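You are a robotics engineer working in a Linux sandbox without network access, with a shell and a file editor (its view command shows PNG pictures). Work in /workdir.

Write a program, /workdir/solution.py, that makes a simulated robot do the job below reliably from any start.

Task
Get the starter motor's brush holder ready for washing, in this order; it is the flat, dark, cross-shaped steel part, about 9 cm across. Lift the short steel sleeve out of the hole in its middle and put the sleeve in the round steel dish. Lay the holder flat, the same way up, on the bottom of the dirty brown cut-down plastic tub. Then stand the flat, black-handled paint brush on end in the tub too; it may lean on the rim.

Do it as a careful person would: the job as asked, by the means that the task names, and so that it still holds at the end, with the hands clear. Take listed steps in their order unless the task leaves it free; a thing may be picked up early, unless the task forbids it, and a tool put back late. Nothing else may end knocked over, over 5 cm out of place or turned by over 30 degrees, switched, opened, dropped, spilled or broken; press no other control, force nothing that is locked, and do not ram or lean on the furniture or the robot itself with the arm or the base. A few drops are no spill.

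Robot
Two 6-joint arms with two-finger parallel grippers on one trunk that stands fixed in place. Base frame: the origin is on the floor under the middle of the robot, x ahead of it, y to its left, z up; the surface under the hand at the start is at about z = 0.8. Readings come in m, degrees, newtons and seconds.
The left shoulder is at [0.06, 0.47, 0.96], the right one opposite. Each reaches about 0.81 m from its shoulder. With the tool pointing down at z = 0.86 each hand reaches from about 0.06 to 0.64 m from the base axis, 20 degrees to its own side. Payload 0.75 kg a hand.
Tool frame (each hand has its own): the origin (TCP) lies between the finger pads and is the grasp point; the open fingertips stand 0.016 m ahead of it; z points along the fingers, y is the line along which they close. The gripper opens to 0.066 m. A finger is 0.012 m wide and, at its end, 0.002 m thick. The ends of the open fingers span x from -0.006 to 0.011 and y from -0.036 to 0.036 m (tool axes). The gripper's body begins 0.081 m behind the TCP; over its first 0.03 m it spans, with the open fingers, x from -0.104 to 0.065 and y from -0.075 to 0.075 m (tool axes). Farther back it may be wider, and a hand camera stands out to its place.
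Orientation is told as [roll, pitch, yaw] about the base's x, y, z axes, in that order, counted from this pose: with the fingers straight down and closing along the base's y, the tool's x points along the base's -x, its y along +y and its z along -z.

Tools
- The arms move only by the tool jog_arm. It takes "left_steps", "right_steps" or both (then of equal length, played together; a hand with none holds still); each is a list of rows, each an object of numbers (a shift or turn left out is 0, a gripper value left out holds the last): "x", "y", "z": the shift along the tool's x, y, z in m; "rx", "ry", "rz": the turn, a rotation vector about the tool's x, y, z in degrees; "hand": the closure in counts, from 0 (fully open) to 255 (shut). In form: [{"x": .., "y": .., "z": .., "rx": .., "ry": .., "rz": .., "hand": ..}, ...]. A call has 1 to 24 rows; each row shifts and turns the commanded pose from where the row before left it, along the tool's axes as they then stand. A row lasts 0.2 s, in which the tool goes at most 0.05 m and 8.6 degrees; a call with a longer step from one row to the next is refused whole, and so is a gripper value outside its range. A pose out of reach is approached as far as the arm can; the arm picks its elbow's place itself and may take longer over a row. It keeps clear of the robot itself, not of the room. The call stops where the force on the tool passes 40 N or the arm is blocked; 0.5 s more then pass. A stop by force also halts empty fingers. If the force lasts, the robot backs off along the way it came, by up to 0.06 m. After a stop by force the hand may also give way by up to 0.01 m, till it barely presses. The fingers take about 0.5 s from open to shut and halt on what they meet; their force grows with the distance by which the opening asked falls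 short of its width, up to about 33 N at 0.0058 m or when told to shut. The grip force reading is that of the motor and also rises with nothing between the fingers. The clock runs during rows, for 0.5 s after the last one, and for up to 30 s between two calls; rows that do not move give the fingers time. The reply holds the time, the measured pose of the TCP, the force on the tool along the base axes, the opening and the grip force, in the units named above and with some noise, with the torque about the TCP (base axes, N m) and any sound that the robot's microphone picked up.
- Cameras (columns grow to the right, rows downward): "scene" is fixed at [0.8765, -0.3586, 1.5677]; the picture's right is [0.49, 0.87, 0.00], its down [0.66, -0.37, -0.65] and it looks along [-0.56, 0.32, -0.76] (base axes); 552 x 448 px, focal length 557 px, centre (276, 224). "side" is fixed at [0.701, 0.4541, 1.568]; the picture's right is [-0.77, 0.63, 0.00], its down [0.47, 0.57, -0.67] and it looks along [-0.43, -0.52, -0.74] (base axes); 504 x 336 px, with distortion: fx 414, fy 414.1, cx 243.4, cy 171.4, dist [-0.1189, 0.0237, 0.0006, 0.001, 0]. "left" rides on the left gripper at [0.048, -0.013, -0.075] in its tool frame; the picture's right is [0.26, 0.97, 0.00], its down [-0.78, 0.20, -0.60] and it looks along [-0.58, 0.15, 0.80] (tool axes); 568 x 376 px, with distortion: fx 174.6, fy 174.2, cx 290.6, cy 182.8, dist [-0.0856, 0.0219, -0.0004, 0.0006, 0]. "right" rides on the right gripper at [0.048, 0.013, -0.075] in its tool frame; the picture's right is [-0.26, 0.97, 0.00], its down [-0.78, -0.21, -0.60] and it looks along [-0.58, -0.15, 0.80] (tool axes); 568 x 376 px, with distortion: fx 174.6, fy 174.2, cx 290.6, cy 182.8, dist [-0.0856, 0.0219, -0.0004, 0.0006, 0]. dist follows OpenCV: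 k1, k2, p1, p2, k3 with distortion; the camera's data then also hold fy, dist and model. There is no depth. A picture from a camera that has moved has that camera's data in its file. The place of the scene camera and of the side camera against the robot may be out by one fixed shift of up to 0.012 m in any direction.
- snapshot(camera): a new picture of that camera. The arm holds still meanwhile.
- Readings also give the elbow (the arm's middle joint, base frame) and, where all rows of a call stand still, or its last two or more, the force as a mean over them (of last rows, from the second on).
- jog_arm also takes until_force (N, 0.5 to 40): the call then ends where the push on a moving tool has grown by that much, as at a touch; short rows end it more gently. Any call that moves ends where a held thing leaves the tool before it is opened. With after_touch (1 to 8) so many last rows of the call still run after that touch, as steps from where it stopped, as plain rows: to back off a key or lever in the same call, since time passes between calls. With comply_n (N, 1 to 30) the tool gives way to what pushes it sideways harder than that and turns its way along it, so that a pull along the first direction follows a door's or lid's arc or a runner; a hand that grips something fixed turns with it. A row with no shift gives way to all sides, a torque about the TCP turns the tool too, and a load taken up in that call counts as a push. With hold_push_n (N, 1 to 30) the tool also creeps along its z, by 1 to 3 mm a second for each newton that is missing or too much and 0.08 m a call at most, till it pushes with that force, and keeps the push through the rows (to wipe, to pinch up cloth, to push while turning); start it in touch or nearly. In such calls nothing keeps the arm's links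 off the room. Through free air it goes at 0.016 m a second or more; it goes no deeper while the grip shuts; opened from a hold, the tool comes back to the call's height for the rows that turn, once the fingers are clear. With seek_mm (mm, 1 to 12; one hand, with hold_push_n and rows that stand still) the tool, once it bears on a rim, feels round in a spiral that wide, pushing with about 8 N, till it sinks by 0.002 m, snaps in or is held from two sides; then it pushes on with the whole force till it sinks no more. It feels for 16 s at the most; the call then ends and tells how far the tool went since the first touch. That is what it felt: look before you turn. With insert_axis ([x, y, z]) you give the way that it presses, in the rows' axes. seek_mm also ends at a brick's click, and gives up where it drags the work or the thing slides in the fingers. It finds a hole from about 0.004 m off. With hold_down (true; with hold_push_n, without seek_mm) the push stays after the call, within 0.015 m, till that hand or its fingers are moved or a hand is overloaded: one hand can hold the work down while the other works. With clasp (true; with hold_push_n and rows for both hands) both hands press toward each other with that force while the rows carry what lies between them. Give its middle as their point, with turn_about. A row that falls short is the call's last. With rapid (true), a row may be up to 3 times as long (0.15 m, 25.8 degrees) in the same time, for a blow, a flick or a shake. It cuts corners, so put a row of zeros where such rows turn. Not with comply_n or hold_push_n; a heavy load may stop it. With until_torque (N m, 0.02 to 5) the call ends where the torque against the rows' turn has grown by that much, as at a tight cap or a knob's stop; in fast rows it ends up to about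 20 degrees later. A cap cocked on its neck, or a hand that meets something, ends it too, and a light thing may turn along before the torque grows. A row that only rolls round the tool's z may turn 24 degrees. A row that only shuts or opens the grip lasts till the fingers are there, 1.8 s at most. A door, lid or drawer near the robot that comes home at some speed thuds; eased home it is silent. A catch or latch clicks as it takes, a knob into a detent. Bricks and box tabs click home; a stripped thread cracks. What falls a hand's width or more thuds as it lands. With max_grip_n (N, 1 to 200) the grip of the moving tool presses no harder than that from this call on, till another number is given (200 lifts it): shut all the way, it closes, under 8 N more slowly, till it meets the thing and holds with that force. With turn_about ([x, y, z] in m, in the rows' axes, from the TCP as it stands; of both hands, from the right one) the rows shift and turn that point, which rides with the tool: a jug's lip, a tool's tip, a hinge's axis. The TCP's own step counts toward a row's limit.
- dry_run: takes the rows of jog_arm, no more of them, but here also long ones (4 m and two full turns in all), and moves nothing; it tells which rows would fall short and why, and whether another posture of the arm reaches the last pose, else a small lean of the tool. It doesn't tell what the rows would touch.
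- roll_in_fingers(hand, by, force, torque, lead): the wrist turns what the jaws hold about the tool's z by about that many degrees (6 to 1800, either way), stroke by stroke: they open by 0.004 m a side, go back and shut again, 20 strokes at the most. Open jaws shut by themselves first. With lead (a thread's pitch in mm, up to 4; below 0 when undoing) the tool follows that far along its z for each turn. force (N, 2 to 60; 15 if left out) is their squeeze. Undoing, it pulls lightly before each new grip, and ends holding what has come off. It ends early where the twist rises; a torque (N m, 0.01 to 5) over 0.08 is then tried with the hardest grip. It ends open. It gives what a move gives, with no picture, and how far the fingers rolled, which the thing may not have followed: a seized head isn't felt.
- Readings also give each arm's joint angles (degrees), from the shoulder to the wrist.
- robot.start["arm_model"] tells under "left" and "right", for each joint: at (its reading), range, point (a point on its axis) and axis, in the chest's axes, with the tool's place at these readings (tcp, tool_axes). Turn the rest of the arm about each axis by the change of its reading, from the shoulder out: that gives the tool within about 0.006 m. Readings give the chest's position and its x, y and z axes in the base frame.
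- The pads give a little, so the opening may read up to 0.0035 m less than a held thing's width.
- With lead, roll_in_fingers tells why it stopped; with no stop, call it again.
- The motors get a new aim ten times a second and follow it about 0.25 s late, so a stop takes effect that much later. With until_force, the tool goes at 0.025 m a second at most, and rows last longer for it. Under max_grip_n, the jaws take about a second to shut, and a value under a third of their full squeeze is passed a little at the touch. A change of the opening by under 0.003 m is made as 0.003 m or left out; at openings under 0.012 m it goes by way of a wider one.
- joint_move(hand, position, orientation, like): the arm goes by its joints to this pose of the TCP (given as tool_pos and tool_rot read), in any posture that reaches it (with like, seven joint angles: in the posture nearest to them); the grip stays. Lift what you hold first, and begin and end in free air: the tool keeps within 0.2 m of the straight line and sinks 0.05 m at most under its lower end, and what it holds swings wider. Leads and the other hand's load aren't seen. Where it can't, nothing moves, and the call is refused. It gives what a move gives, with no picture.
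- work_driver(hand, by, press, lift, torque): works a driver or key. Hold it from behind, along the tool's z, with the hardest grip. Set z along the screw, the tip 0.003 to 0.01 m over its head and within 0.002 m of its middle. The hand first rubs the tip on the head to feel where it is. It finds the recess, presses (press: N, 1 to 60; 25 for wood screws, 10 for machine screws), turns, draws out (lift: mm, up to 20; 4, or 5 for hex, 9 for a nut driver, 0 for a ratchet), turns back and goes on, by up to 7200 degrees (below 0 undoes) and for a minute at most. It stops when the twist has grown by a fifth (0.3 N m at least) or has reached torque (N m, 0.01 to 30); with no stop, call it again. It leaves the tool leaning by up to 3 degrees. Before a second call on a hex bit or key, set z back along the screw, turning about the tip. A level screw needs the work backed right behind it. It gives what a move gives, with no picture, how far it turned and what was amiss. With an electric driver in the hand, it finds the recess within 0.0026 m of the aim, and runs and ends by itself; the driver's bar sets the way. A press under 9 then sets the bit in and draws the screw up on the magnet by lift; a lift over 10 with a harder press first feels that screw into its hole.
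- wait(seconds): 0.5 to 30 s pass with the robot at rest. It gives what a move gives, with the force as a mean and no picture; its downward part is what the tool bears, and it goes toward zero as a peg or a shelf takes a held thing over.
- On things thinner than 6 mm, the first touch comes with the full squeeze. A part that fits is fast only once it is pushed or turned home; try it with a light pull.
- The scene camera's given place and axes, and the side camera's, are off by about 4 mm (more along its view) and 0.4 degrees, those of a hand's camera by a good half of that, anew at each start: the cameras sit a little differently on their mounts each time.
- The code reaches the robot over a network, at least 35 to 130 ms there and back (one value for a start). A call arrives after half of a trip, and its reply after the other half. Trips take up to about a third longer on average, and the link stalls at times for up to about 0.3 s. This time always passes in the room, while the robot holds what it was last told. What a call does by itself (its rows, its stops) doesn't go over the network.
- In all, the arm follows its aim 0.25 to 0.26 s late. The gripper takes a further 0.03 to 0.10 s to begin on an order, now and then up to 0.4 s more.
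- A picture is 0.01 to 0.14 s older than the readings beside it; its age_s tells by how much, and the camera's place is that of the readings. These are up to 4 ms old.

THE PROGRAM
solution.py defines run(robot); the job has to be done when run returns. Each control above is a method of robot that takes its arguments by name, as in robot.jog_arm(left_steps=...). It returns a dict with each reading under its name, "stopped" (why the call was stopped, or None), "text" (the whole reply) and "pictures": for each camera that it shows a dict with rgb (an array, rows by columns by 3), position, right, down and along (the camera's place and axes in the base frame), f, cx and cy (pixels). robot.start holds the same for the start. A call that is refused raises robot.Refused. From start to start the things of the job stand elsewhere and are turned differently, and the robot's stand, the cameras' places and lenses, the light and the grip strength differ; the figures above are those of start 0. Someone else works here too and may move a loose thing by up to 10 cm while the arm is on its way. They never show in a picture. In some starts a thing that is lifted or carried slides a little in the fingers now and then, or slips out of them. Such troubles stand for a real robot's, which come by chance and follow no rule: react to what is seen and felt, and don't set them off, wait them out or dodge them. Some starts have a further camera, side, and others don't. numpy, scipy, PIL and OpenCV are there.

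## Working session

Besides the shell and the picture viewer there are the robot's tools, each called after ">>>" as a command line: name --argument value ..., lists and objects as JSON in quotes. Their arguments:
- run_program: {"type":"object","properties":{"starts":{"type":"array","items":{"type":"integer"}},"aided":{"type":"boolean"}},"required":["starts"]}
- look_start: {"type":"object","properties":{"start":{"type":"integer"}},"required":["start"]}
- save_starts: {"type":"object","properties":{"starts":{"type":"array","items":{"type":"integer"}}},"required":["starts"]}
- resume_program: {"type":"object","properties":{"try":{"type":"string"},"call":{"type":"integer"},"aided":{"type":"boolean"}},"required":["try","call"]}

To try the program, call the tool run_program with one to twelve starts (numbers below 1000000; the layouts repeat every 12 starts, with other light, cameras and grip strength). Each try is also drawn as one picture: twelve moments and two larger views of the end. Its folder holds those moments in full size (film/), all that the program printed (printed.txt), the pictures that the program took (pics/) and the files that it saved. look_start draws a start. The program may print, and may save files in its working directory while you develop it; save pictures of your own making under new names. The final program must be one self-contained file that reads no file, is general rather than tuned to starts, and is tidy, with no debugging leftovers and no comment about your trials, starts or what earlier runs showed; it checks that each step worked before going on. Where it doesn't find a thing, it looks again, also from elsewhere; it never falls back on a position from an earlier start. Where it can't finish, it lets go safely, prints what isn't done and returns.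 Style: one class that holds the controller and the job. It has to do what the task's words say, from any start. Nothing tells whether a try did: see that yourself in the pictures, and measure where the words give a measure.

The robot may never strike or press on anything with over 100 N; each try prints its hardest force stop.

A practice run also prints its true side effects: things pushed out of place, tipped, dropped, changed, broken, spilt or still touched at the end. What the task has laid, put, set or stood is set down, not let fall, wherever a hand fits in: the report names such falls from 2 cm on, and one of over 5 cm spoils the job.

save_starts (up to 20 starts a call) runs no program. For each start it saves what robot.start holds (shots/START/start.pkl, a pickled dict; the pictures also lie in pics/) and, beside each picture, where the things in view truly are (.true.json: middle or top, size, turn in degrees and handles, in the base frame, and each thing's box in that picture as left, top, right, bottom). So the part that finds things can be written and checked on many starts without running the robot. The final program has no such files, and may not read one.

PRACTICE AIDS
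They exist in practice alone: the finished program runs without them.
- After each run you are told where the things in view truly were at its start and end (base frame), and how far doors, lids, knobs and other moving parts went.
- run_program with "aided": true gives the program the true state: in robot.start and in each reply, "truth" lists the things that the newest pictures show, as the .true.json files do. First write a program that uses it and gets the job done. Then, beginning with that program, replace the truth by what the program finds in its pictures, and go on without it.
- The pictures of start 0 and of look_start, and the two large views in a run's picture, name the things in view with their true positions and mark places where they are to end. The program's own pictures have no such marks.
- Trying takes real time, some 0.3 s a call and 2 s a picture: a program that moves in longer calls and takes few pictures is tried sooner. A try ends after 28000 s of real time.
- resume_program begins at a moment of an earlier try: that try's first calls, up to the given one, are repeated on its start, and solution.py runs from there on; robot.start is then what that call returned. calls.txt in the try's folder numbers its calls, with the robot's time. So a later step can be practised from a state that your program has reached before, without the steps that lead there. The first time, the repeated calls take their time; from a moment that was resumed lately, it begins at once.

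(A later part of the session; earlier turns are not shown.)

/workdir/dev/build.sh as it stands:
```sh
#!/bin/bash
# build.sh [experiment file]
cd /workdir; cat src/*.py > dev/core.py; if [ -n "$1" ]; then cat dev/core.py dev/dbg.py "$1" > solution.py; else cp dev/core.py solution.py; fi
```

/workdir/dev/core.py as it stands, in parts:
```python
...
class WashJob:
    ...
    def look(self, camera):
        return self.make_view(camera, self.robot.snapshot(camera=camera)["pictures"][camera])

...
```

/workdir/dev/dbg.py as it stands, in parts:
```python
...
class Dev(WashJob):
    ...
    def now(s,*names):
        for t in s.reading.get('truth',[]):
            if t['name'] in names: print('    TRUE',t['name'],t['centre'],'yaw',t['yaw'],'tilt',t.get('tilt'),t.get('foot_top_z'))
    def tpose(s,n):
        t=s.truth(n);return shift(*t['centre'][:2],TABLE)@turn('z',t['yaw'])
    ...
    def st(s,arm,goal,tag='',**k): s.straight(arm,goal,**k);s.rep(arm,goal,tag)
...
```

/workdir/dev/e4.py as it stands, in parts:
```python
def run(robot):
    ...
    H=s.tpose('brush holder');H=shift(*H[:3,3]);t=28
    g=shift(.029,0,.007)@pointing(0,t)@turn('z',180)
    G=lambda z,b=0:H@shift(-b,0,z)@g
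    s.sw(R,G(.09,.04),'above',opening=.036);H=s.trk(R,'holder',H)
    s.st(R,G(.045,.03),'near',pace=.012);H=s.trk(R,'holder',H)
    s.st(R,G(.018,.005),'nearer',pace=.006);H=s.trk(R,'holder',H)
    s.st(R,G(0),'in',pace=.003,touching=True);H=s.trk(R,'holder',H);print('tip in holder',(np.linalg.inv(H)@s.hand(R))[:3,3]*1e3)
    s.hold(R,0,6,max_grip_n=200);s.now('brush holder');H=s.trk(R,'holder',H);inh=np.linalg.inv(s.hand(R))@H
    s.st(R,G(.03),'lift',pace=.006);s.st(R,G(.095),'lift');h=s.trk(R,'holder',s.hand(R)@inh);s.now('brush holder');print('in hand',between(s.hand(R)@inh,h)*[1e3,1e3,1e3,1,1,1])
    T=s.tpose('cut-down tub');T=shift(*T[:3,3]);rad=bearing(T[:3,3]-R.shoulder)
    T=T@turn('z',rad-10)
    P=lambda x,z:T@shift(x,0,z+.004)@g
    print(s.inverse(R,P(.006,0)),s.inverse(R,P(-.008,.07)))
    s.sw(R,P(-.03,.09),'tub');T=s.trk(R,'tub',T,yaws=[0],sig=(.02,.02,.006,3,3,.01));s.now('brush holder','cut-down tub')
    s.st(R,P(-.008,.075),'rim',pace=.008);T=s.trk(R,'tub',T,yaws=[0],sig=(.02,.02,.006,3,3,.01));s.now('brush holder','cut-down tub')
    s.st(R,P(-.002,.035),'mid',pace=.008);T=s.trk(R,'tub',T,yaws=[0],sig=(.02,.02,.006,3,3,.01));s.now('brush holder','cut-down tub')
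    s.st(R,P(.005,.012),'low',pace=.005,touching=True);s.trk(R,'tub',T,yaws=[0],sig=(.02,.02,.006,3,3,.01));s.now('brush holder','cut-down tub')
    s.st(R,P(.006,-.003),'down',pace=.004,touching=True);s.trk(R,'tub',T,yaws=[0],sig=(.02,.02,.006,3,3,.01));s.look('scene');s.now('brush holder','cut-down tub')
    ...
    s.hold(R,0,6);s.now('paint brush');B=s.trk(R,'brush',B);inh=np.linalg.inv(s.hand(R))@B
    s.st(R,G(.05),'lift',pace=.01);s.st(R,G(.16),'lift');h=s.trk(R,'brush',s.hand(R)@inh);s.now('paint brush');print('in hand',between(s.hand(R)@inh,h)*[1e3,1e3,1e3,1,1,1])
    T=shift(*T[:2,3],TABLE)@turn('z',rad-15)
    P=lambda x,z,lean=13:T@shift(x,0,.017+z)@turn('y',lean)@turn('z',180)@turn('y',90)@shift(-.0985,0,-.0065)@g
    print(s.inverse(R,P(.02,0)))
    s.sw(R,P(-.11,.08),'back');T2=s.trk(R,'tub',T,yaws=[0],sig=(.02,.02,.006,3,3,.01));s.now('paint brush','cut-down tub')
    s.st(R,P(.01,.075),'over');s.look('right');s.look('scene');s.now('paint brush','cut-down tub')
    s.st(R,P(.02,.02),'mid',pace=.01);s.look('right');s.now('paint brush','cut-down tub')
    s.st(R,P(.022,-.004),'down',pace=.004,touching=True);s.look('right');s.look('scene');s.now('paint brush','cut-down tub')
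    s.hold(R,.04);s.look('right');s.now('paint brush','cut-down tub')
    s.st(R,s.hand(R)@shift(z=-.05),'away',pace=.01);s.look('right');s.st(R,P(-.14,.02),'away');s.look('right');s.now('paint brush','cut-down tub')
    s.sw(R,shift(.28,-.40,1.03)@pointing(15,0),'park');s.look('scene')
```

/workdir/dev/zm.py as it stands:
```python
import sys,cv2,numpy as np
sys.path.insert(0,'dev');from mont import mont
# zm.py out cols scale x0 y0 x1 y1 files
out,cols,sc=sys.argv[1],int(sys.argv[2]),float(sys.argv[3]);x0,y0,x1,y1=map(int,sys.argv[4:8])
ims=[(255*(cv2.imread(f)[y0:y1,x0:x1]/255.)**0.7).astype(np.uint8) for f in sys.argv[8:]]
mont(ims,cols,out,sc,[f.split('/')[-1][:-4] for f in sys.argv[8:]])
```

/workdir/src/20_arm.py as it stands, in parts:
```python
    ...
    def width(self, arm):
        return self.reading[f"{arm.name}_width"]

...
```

```bash
cd /workdir && cat runs/005_start8/printed.txt | head -90
```

```text
cal 0.9154929577464789 [ 44.4 -11.5 -90.7]
cal 0.9507042253521126 [ 47.1  14.9 -93.7]
park       t3 err [-3.7 -0.3  3.9] [-0.7 -1.4 -0.1] dq [-0.4 -1.7  0.5  0.6 -0.2 -0.5] q3 117 F [10.5, 4.4, 6.4] w 0.066 0.1 
above      t7 err [ 0.8  1.4 -0.4] [ 0.2 -0.  -0.3] dq [-0.2  0.2 -0.3  0.1  0.3  0.1] q3 48 F [-19.4, 16.8, -1.8] w 0.0461 0.1 
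   see holder 0.86/1.00 [463.8   2.2 800. ] yaw -3.8 slope 1.6
near       t9 err [ 0.2 -0.6 -1.8] [ 0.  -0.   0.1] dq [ 0.1  0.3 -0.2  0.  -0.1 -0.2] q3 53 F [6.2, -6.5, 4.2] w 0.0461 0.1 
   see holder 0.85/1.00 [462.3   2.8 799.3] yaw -3.8 slope 1.5
nearer     t11 err [ 1.2 -0.3  0.7] [-0.3 -0.2  0. ] dq [-0.1 -0.1 -0.  -0.1 -0.2 -0.1] q3 55 F [5.4, -4.2, 6.1] w 0.0461 0.0 
   see holder 0.83/1.00 [462.    2.5 799.4] yaw -3.8 slope 1.5
in         t13 err [-0.5 -1.4  3.1] [-0.1 -0.4 -0.2] dq [ 0.  -0.3  0.   0.2 -0.   0.1] q3 56 F [-10.1, 8.4, 4.5] w 0.0458 0.1 
   see holder 0.63/0.96 [461.5   3.2 799.5] yaw -3.6 slope 1.6
tip in holder [ 0.3 -2.2 11. ]
   grip 0 -> 0.0298 12.6 
    TRUE keeper sleeve [0.46, 0.001, 0.81] yaw -89.0 tilt 1 [0.8, 0.819]
    TRUE brush holder [0.461, 0.001, 0.806] yaw -90.0 tilt 0 [0.8, 0.813]
lift       t19 err [-2.4  1.  -6.9] [ 0.6  0.4 -0.5] dq [0.1 0.6 0.  0.1 0.1 0.4] q3 55 F [-1.1, 0.8, -9.5] w 0.0298 12.1 
lift       t20 err [-1.3  2.2 -3.9] [ 0.2  0.4 -0.4] dq [ 0.  -0.   0.7 -0.1 -0.3  0.2] q3 52 F [-3.2, 1.7, -8.2] w 0.0298 13.1 
    TRUE keeper sleeve [0.457, 0.006, 0.886] yaw -89.0 tilt 2 [0.876, 0.896]
    TRUE brush holder [0.458, 0.003, 0.806] yaw -90.0 tilt 0 [0.8, 0.813]
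dish       t23 err [-0.7  0.7 -0. ] [ 0.6 -0.2 -0.1] dq [-0.3 -0.1  0.3  1.  -0.1 -0.9] q3 88 F [19.2, -9.6, -1.2] w 0.0295 16.4 
   see dish 0.62/0.86 [527.2 214.  799.2] yaw -0.0 slope 1.8
low        t25 err [-1.1  1.5  0.8] [ 0.4 -0.1 -0.2] dq [-0.3 -0.2  0.4  0.7  0.  -0.7] q3 92 F [4.1, -1.1, 6.4] w 0.0295 16.4 
down       t27 err [ 0.4 -0.4  6.2] [ 0.  -0.4  0.4] dq [ 0.  -0.7 -0.1  0.1  0.5 -0.6] q3 92 F [-8.6, 5.5, 10.3] w 0.0295 16.1 
    TRUE keeper sleeve [0.526, 0.213, 0.823] yaw -41.0 tilt 1 [0.814, 0.832]
   grip 0.045 -> 0.0456 0.1 
up         t30 err [-2.9  0.4  1.3] [-0.1  0.1  0.4] dq [ 0.2 -0.5  0.5 -0.5  0.1  0.1] q3 89 F [-1.3, 0.8, -9.2] w 0.0456 0.1 
    TRUE keeper sleeve [0.526, 0.213, 0.823] yaw -41.0 tilt 0 [0.814, 0.832]
park       t33 err [-1.1  0.8  4.8] [-0.1 -1.4 -0.1] dq [-0.  -1.3  0.  -0.1 -0.1  0.1] q3 116 F [10.3, -4.4, 3.8] w 0.0456 0.1 
above      t39 err [-1.4 -1.3 -1. ] [-0.2  0.  -0.3] dq [ 0.  -0.3  0.7 -0.2 -0.3  0. ] q3 54 F [-11.2, -19.0, -1.0] w 0.036 0.1 
   see holder 0.82/1.00 [458.3  -3.1 797.7] yaw 0.3 slope 1.0
near       t41 err [-0.8  0.8 -0.3] [0. 0. 0.] dq [ 0.1  0.1 -0.1 -0.  -0.   0.1] q3 57 F [2.1, 5.1, 4.9] w 0.036 0.1 
   see holder 0.82/1.00 [459.9  -3.8 798. ] yaw 0.2 slope 1.7
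nearer     t44 err [-1.4  1.7 -0.2] [-0.1  0.1 -0.2] dq [ 0.2  0.2 -0.2 -0.3  0.2  0.1] q3 50 F [-15.7, -22.8, 1.1] w 0.036 0.0 
   see holder 0.73/1.00 [461.2  -3.3 799. ] yaw 0.3 slope 2.0
in         t46 err [-1.4  1.5 -0.6] [-0.3 -0.1 -0. ] dq [ 0.2  0.5 -0.8 -0.1  0.6 -0. ] q3 48 F [-16.6, -21.9, 3.8] w 0.036 0.0 
   see holder 0.65/0.98 [461.7  -3.5 799.2] yaw 0.5 slope 2.8
tip in holder [27.1  1.5  6.5]
   grip 0 -> 0.0163 32.6 
    TRUE brush holder [0.459, 0.004, 0.806] yaw -90.0 tilt 0 [0.8, 0.813]
   see holder 0.39/0.53 [462.3  -2.1 798.7] yaw 0.2 slope 3.5
lift       t51 err [-1.6  1.5 -5.9] [-0.2 -0.3 -0.2] dq [ 0.2  0.9 -0.7 -0.   0.2 -0. ] q3 43 F [-1.5, -1.8, -9.3] w 0.0163 32.9 
lift       t52 err [ -4.1   0.9 -47.2] [-0.2 -0.5 -0.2] dq [ 0.3  0.6  7.6 -0.6 -7.1  3. ] q3 40 F [-14.6, -20.9, -2.4] w 0.0 25.7 stopped in row 3 (right hand): the held thing left the tool; the commanded pose is now the measured one
   see holder 0.13/0.00 [471.3  -5.  841.1] yaw 0.3 slope 5.1
    TRUE brush holder [0.469, 0.005, 0.806] yaw -90.0 tilt 0 [0.8, 0.813]
in hand [ 6.4 -2.  -5.  -0.  -0.  -0. ]
[  39.5   67.7   26.    -6.1   58.9 -167. ] [  39.7   57.9   31.9   -6.    62.8 -167.1]
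tub        t54 err [-0.2 -0.8 -3.5] [ 0.3 -0.4  0.3] dq [-0.2  0.2  0.1  0.5 -0.1 -0.2] q3 46 F [21.1, 18.5, -0.3] w 0.0 25.5 
   see tub 0.73/0.96 [588.9 -61.5 801.5] yaw 28.3 slope 0.9
    TRUE brush holder [0.469, 0.005, 0.806] yaw -90.0 tilt 0 [0.8, 0.813]
    TRUE cut-down tub [0.587, -0.058, 0.837] yaw -9.0 tilt 0 [0.8, 0.874]
rim        t56 err [-0.5  2.4 -0.5] [0.6 0.  0.3] dq [ 0.   0.7 -1.2  0.6  0.3  0.1] q3 24 F [-23.8, -18.8, -2.2] w 0.0 25.9 
   see tub 0.53/0.70 [589.2 -61.  802.2] yaw 28.3 slope 1.7
    TRUE brush holder [0.469, 0.005, 0.806] yaw -90.0 tilt 0 [0.8, 0.813]
    TRUE cut-down tub [0.587, -0.058, 0.837] yaw -9.0 tilt 0 [0.8, 0.874]
mid        t58 err [0.4 2.8 8.6] [0.2 1.1 0.1] dq [ 0.2 -1.3  1.1 -0.1 -1.   0.2] q3 25 F [4.5, 4.4, 5.2] w 0.0 26.1 
   see tub 0.58/0.76 [589.8 -61.1 802. ] yaw 28.3 slope 2.0
    TRUE brush holder [0.469, 0.005, 0.806] yaw -90.0 tilt 0 [0.8, 0.813]
    TRUE cut-down tub [0.587, -0.058, 0.837] yaw -9.0 tilt 0 [0.8, 0.874]
low        t61 err [0.7 2.1 4.7] [0.3 0.7 0.2] dq [-0.  -0.9  1.1  0.1 -1.1  0.2] q3 17 F [-14.4, -10.1, 1.6] w 0.0 26.0 
   see tub 0.56/0.69 [591.8 -61.4 801.3] yaw 28.3 slope 1.1
    TRUE brush holder [0.469, 0.005, 0.806] yaw -90.0 tilt 0 [0.8, 0.813]
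    TRUE cut-down tub [0.587, -0.058, 0.837] yaw -9.0 tilt 0 [0.8, 0.874]
down       t64 err [-1.4  0.6  1.4] [0.2 0.1 0.1] dq [ 0.  -1.3  2.5  0.1 -1.3  0.2] q3 20 F [-0.3, -2.1, 3.7] w 0.0 25.2 
   see tub 0.54/0.67 [591.7 -61.9 801.2] yaw 28.3 slope 1.7
    TRUE brush holder [0.469, 0.005, 0.806] yaw -90.0 tilt 0 [0.8, 0.813]
    TRUE cut-down tub [0.587, -0.058, 0.837] yaw -9.0 tilt 0 [0.8, 0.874]
   grip 0.023 -> 0.023 0.5 
    TRUE brush holder [0.469, 0.005, 0.806] yaw -90.0 tilt 0 [0.8, 0.813]
    TRUE cut-down tub [0.587, -0.058, 0.837] yaw -9.0 tilt 0 [0.8, 0.874]
up         t68 err [ 0.2  2.9 -0.6] [0.5 0.4 0.4] dq [ 0.   0.5 -0.6  0.5 -0.3  0.1] q3 24 F [22.1, 18.9, -5.2] w 0.023 0.1 
up         t70 err [-1.1  3.1  1.8] [0.7 0.6 0.3] dq [ 0.1 -0.5  0.8  0.6 -1.   0.1] q3 34 F [27.9, 21.4, -0.6] w 0.023 0.1 
   see holder 0.08/0.45 [603.5 -66.5 810.2] yaw 37.6 slope 3.8
    TRUE brush holder [0.469, 0.005, 0.806] yaw -90.0 tilt 0 [0.8, 0.813]
    TRUE cut-down tub [0.587, -0.058, 0.837] yaw -9.0 tilt 0 [0.8, 0.874]
[22.  56.5 47.5  6.  97.2 15.6]
above      t77 err [0.7 1.  1. ] [-0.6 -0.4 -0.3] dq [-0.2 -0.3  0.2  0.5 -0.4 -0.2] q3 48 F [26.6, 11.6, 2.1] w 0.0401 0.0 
   see brush 0.74/0.99 [ 467.8 -263.5  797.1] yaw -172.8 slope 5.1
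near       t80 err [2.9 2.5 5.2] [-1.  -1.  -0.1] dq [-0.2 -0.5 -0.2  0.7 -0.4 -0.2] q3 63 F [5.3, 2.2, 5.1] w 0.0401 0.1 
   see brush 0.82/0.96 [ 468.9 -266.9  795.2] yaw -172.9 slope 4.0
nearer     t82 err [-1.5  0.4  1.8] [-0.2 -0.2 -0.3] dq [ 0.  -0.7  0.8  0.2 -0.3 -0.2] q3 54 F [-23.8, -9.3, -0.2] w 0.0401 0.0 
   see brush 0.77/0.93 [ 468.8 -269.   796.6] yaw -173.1 slope 0.5
in         t85 err [-0.5  1.3  3.6] [ 0.  -0.  -0.5] dq [ 0.1 -0.2 -0.3  0.   0.5 -0.3] q3 48 F [-27.2, -11.0, 3.2] w 0.0398 0.0 
   see brush 0.75/0.85 [ 469.1 -269.3  798.2] yaw -173.5 slope 1.2
tip in brush [-39.2  -2.    7.9]
   grip 0 -> 0.013 33.0 
    TRUE paint brush [0.469, -0.267, 0.807] yaw -173.0 tilt 1 [0.799, 0.814]
   see brush 0.71/0.80 [ 470.5 -268.8  796.4] yaw -173.1 slope 1.9
lift       t89 err [ 0.2  1.2 -0.2] [ 0.1  0.  -0.2] dq [ 0.1  0.4 -0.7 -0.   0.5 -0.1] q3 37 F [-29.8, -13.2, -2.1] w 0.013 33.1 
lift       t92 err [-13.3  -4.2  -8.2] [-0.3 -0.2  0.1] dq [ 0.  -5.4 11.5 -0.3 -6.3 -0.8] q3 23 F [16.7, 6.4, -3.0] w 0.013 33.0 
   see brush 0.63/0.79 [ 459.8 -270.4  944.4] yaw -173.8 slope 6.7
```

View /workdir/runs/005_start8/film.png

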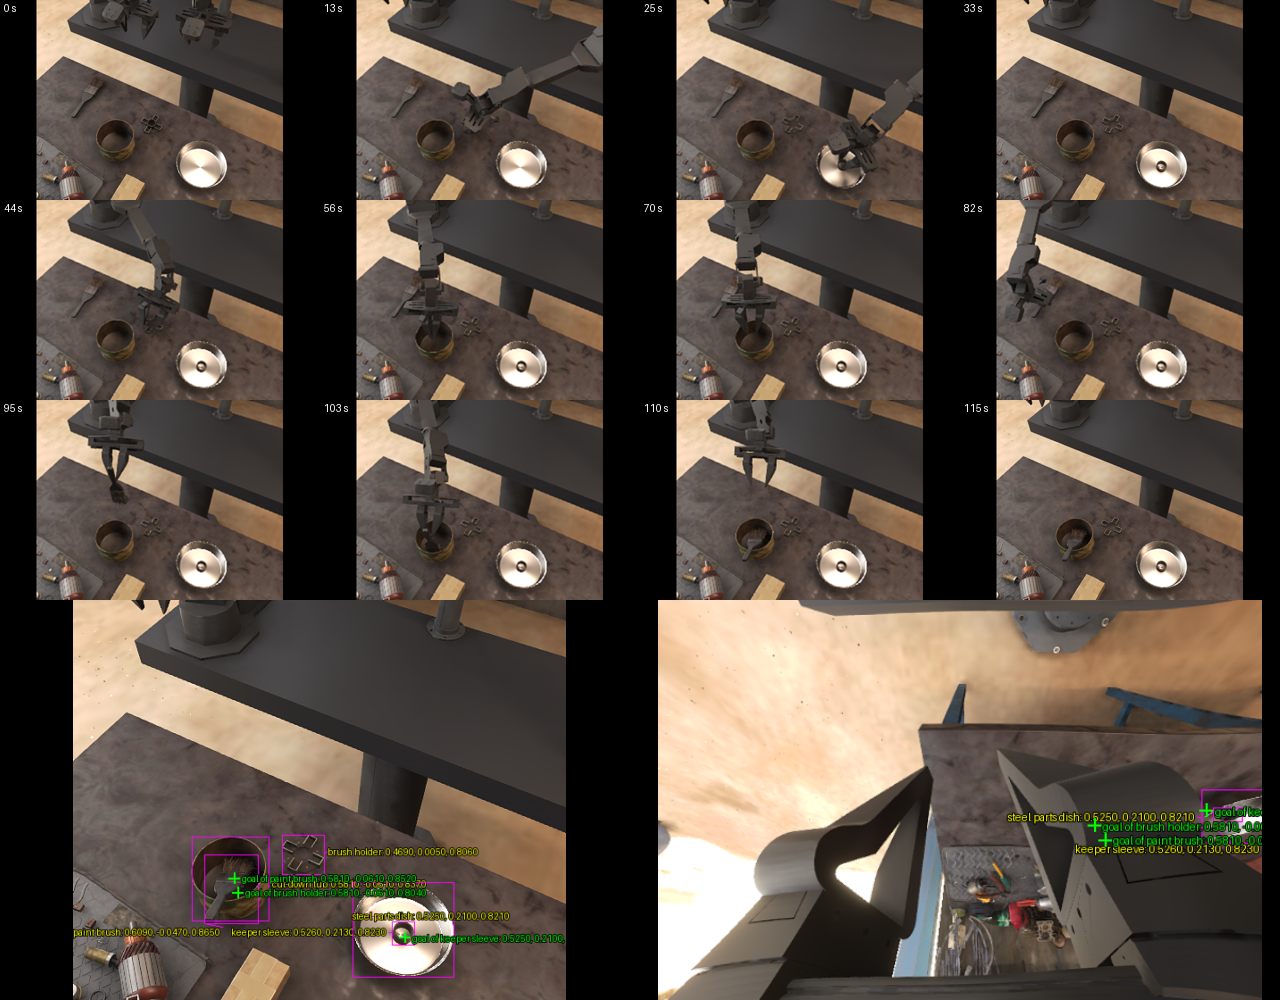

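```bash
cd /workdir && ls runs/005_start8/pics/*.png | tr '\n' ' '; P=runs/005_start8/pics; F=$(ls $P/*_right.png | sed -n '2,10p'); python dev/zm.py /tmp/a.png 3 1 0 0 568 376 $F;  F=$(ls $P/*_right.png | tail -12); python dev/zm.py /tmp/b.png 3 1 0 0 568 376 $F
```

```text
runs/005_start8/pics/000_left.png runs/005_start8/pics/000_right.png runs/005_start8/pics/000_scene.png runs/005_start8/pics/000_side.png runs/005_start8/pics/004_left.png runs/005_start8/pics/006_left.png runs/005_start8/pics/008_left.png runs/005_start8/pics/011_left.png runs/005_start8/pics/016_left.png runs/005_start8/pics/018_left.png runs/005_start8/pics/025_left.png runs/005_start8/pics/027_scene.png runs/005_start8/pics/031_right.png runs/005_start8/pics/033_right.png runs/005_start8/pics/036_right.png runs/005_start8/pics/038_right.png runs/005_start8/pics/040_right.png runs/005_start8/pics/044_right.png runs/005_start8/pics/046_right.png runs/005_start8/pics/049_right.png runs/005_start8/pics/051_right.png runs/005_start8/pics/053_right.png runs/005_start8/pics/056_right.png runs/005_start8/pics/057_scene.png runs/005_start8/pics/059_right.png runs/005_start8/pics/063_right.png runs/005_start8/pics/067_right.png runs/005_start8/pics/069_right.png runs/005_start8/pics/072_right.png runs/005_start8/pics/074_right.png runs/005_start8/pics/076_right.png runs/005_start8/pics/080_right.png runs/005_start8/pics/083_right.png runs/005_start8/pics/085_right.png runs/005_start8/pics/086_scene.png runs/005_start8/pics/088_right.png runs/005_start8/pics/090_right.png runs/005_start8/pics/092_scene.png runs/005_start8/pics/094_right.png runs/005_start8/pics/096_right.png runs/005_start8/pics/099_right.png runs/005_start8/pics/101_scene.png 
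```

View /tmp/a.png

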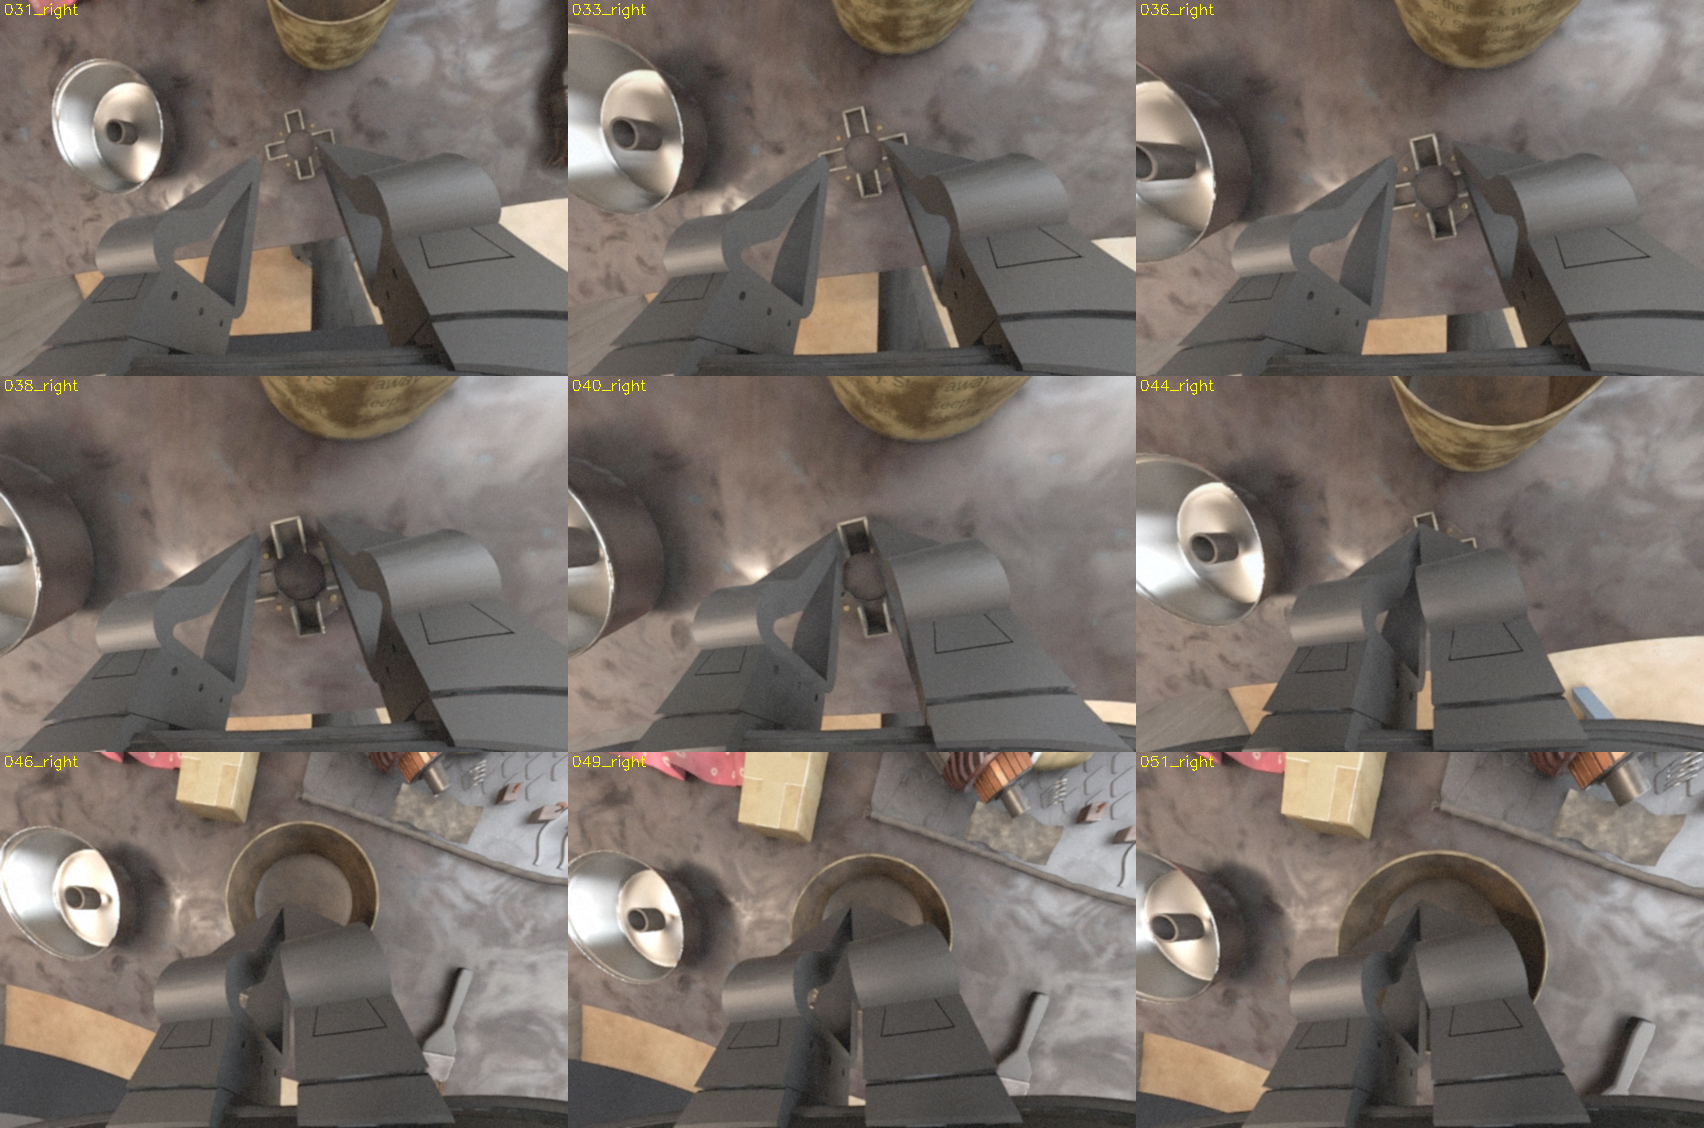

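View /tmp/b.png

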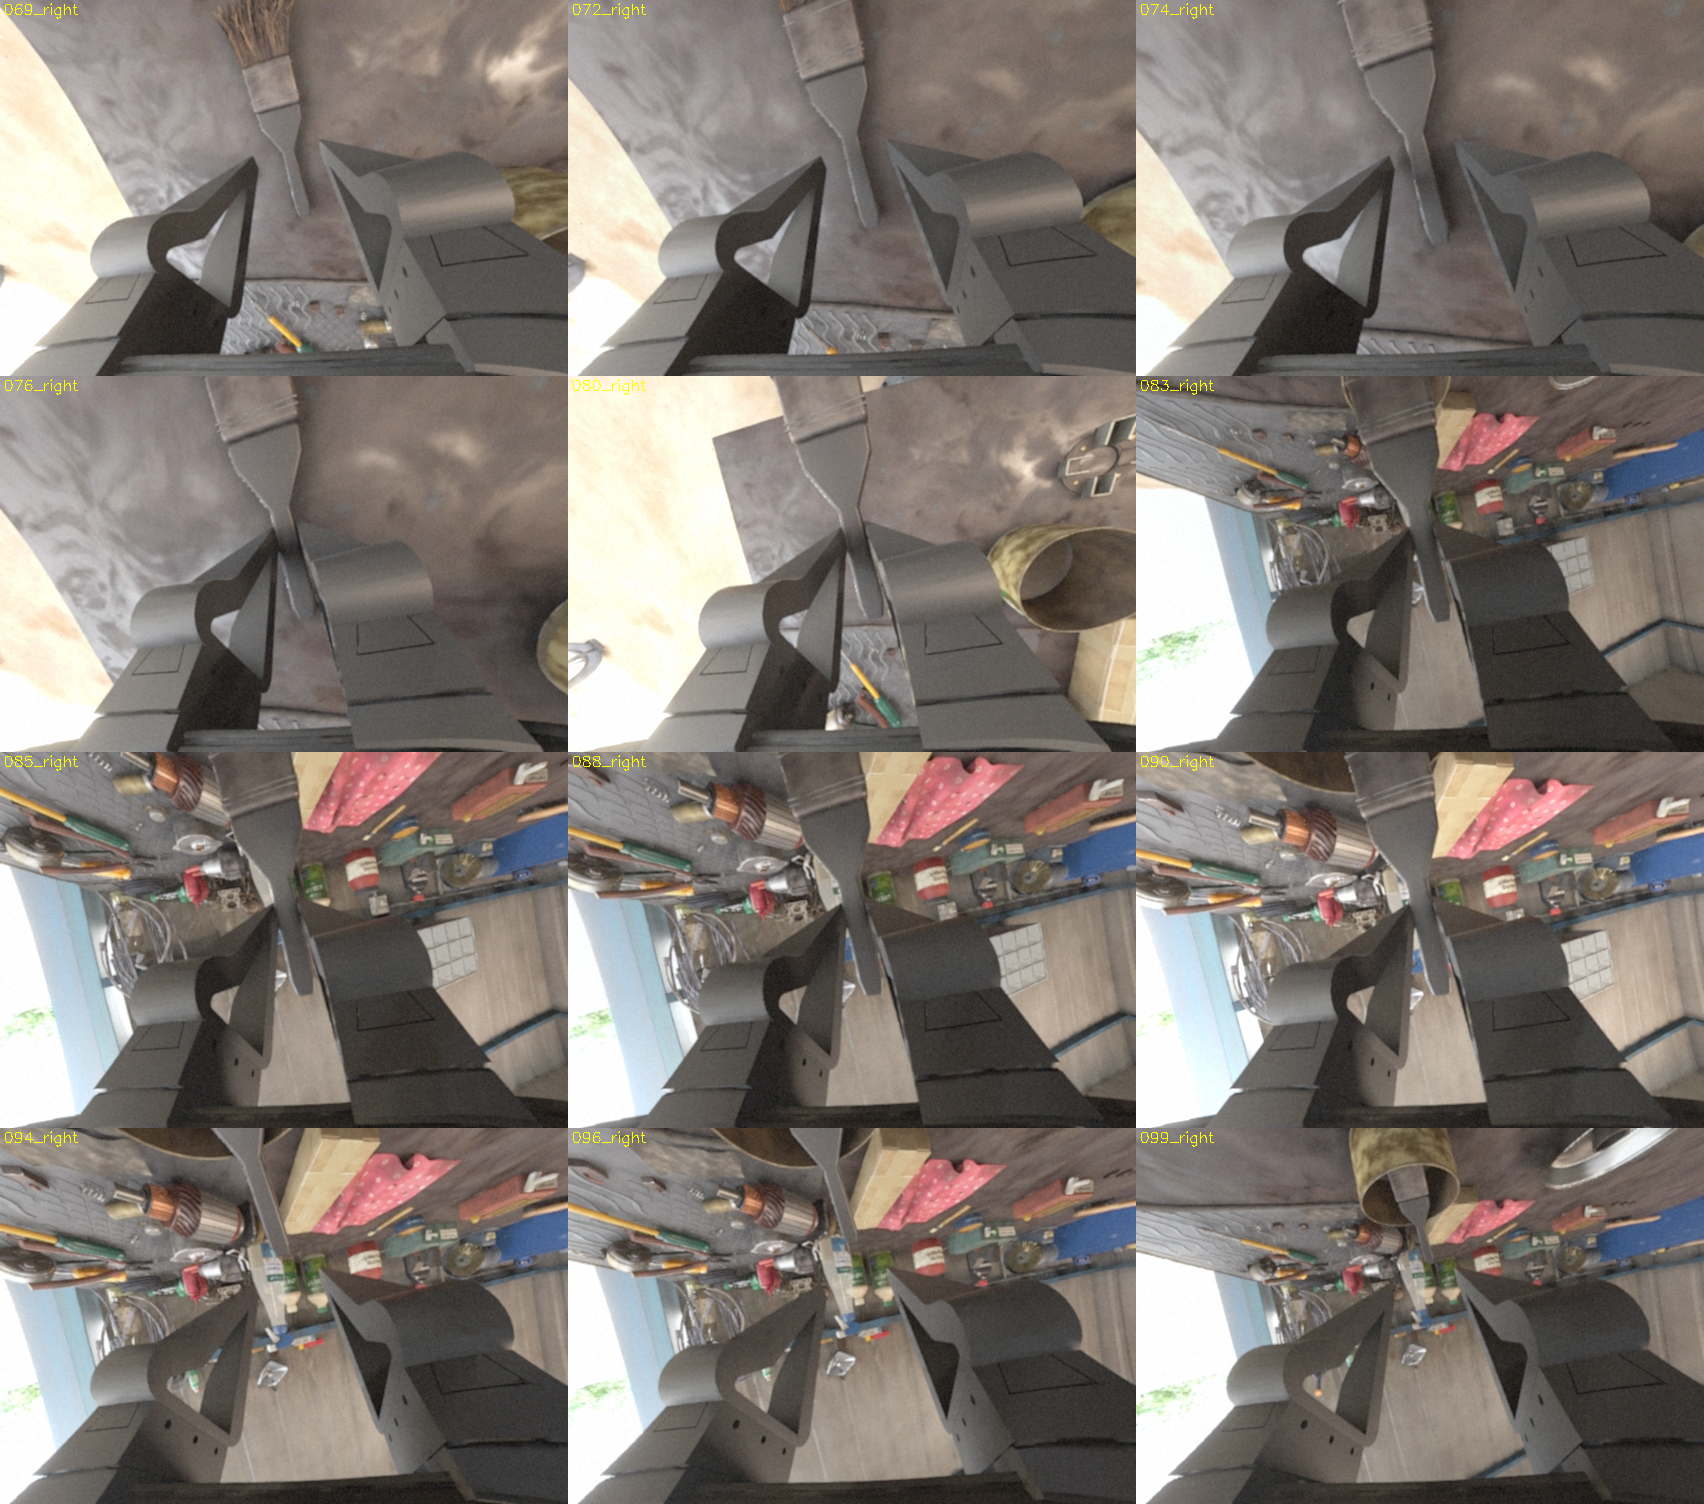

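```bash
cd /workdir && cat runs/005_start8/calls.txt | sed -n 28,36p; python - <<'E'
s=open('dev/e4.py').read()
a=s.index("    s.st(R,G(.03),'lift',pace=.006);s.st(R,G(.095)");b=s.index("    T=s.tpose('cut-down tub')")
s=s[:a]+'''    for z in (.015,.03,.05,.07,.095):
        s.st(R,G(z),'lift',pace=.005);s.now('brush holder','cut-down tub')
        if z in(.03,.095): s.look('right')
    s.look('scene')
    if s.width(R)<.005: return
'''+s[b:]
s=s.replace("s.st(R,P(.022,-.004),'down'","s.st(R,P(.022,-.006),'down'")
open('dev/e5.py','w').write(s)
E
bash dev/build.sh dev/e5.py
```

```text
28 43.9 s jog_arm
29 44.0 s snapshot
30 46.5 s jog_arm
31 46.6 s snapshot
32 48.6 s jog_arm
33 48.7 s snapshot
34 50.8 s jog_arm
35 52.5 s jog_arm
36 52.6 s snapshot
```

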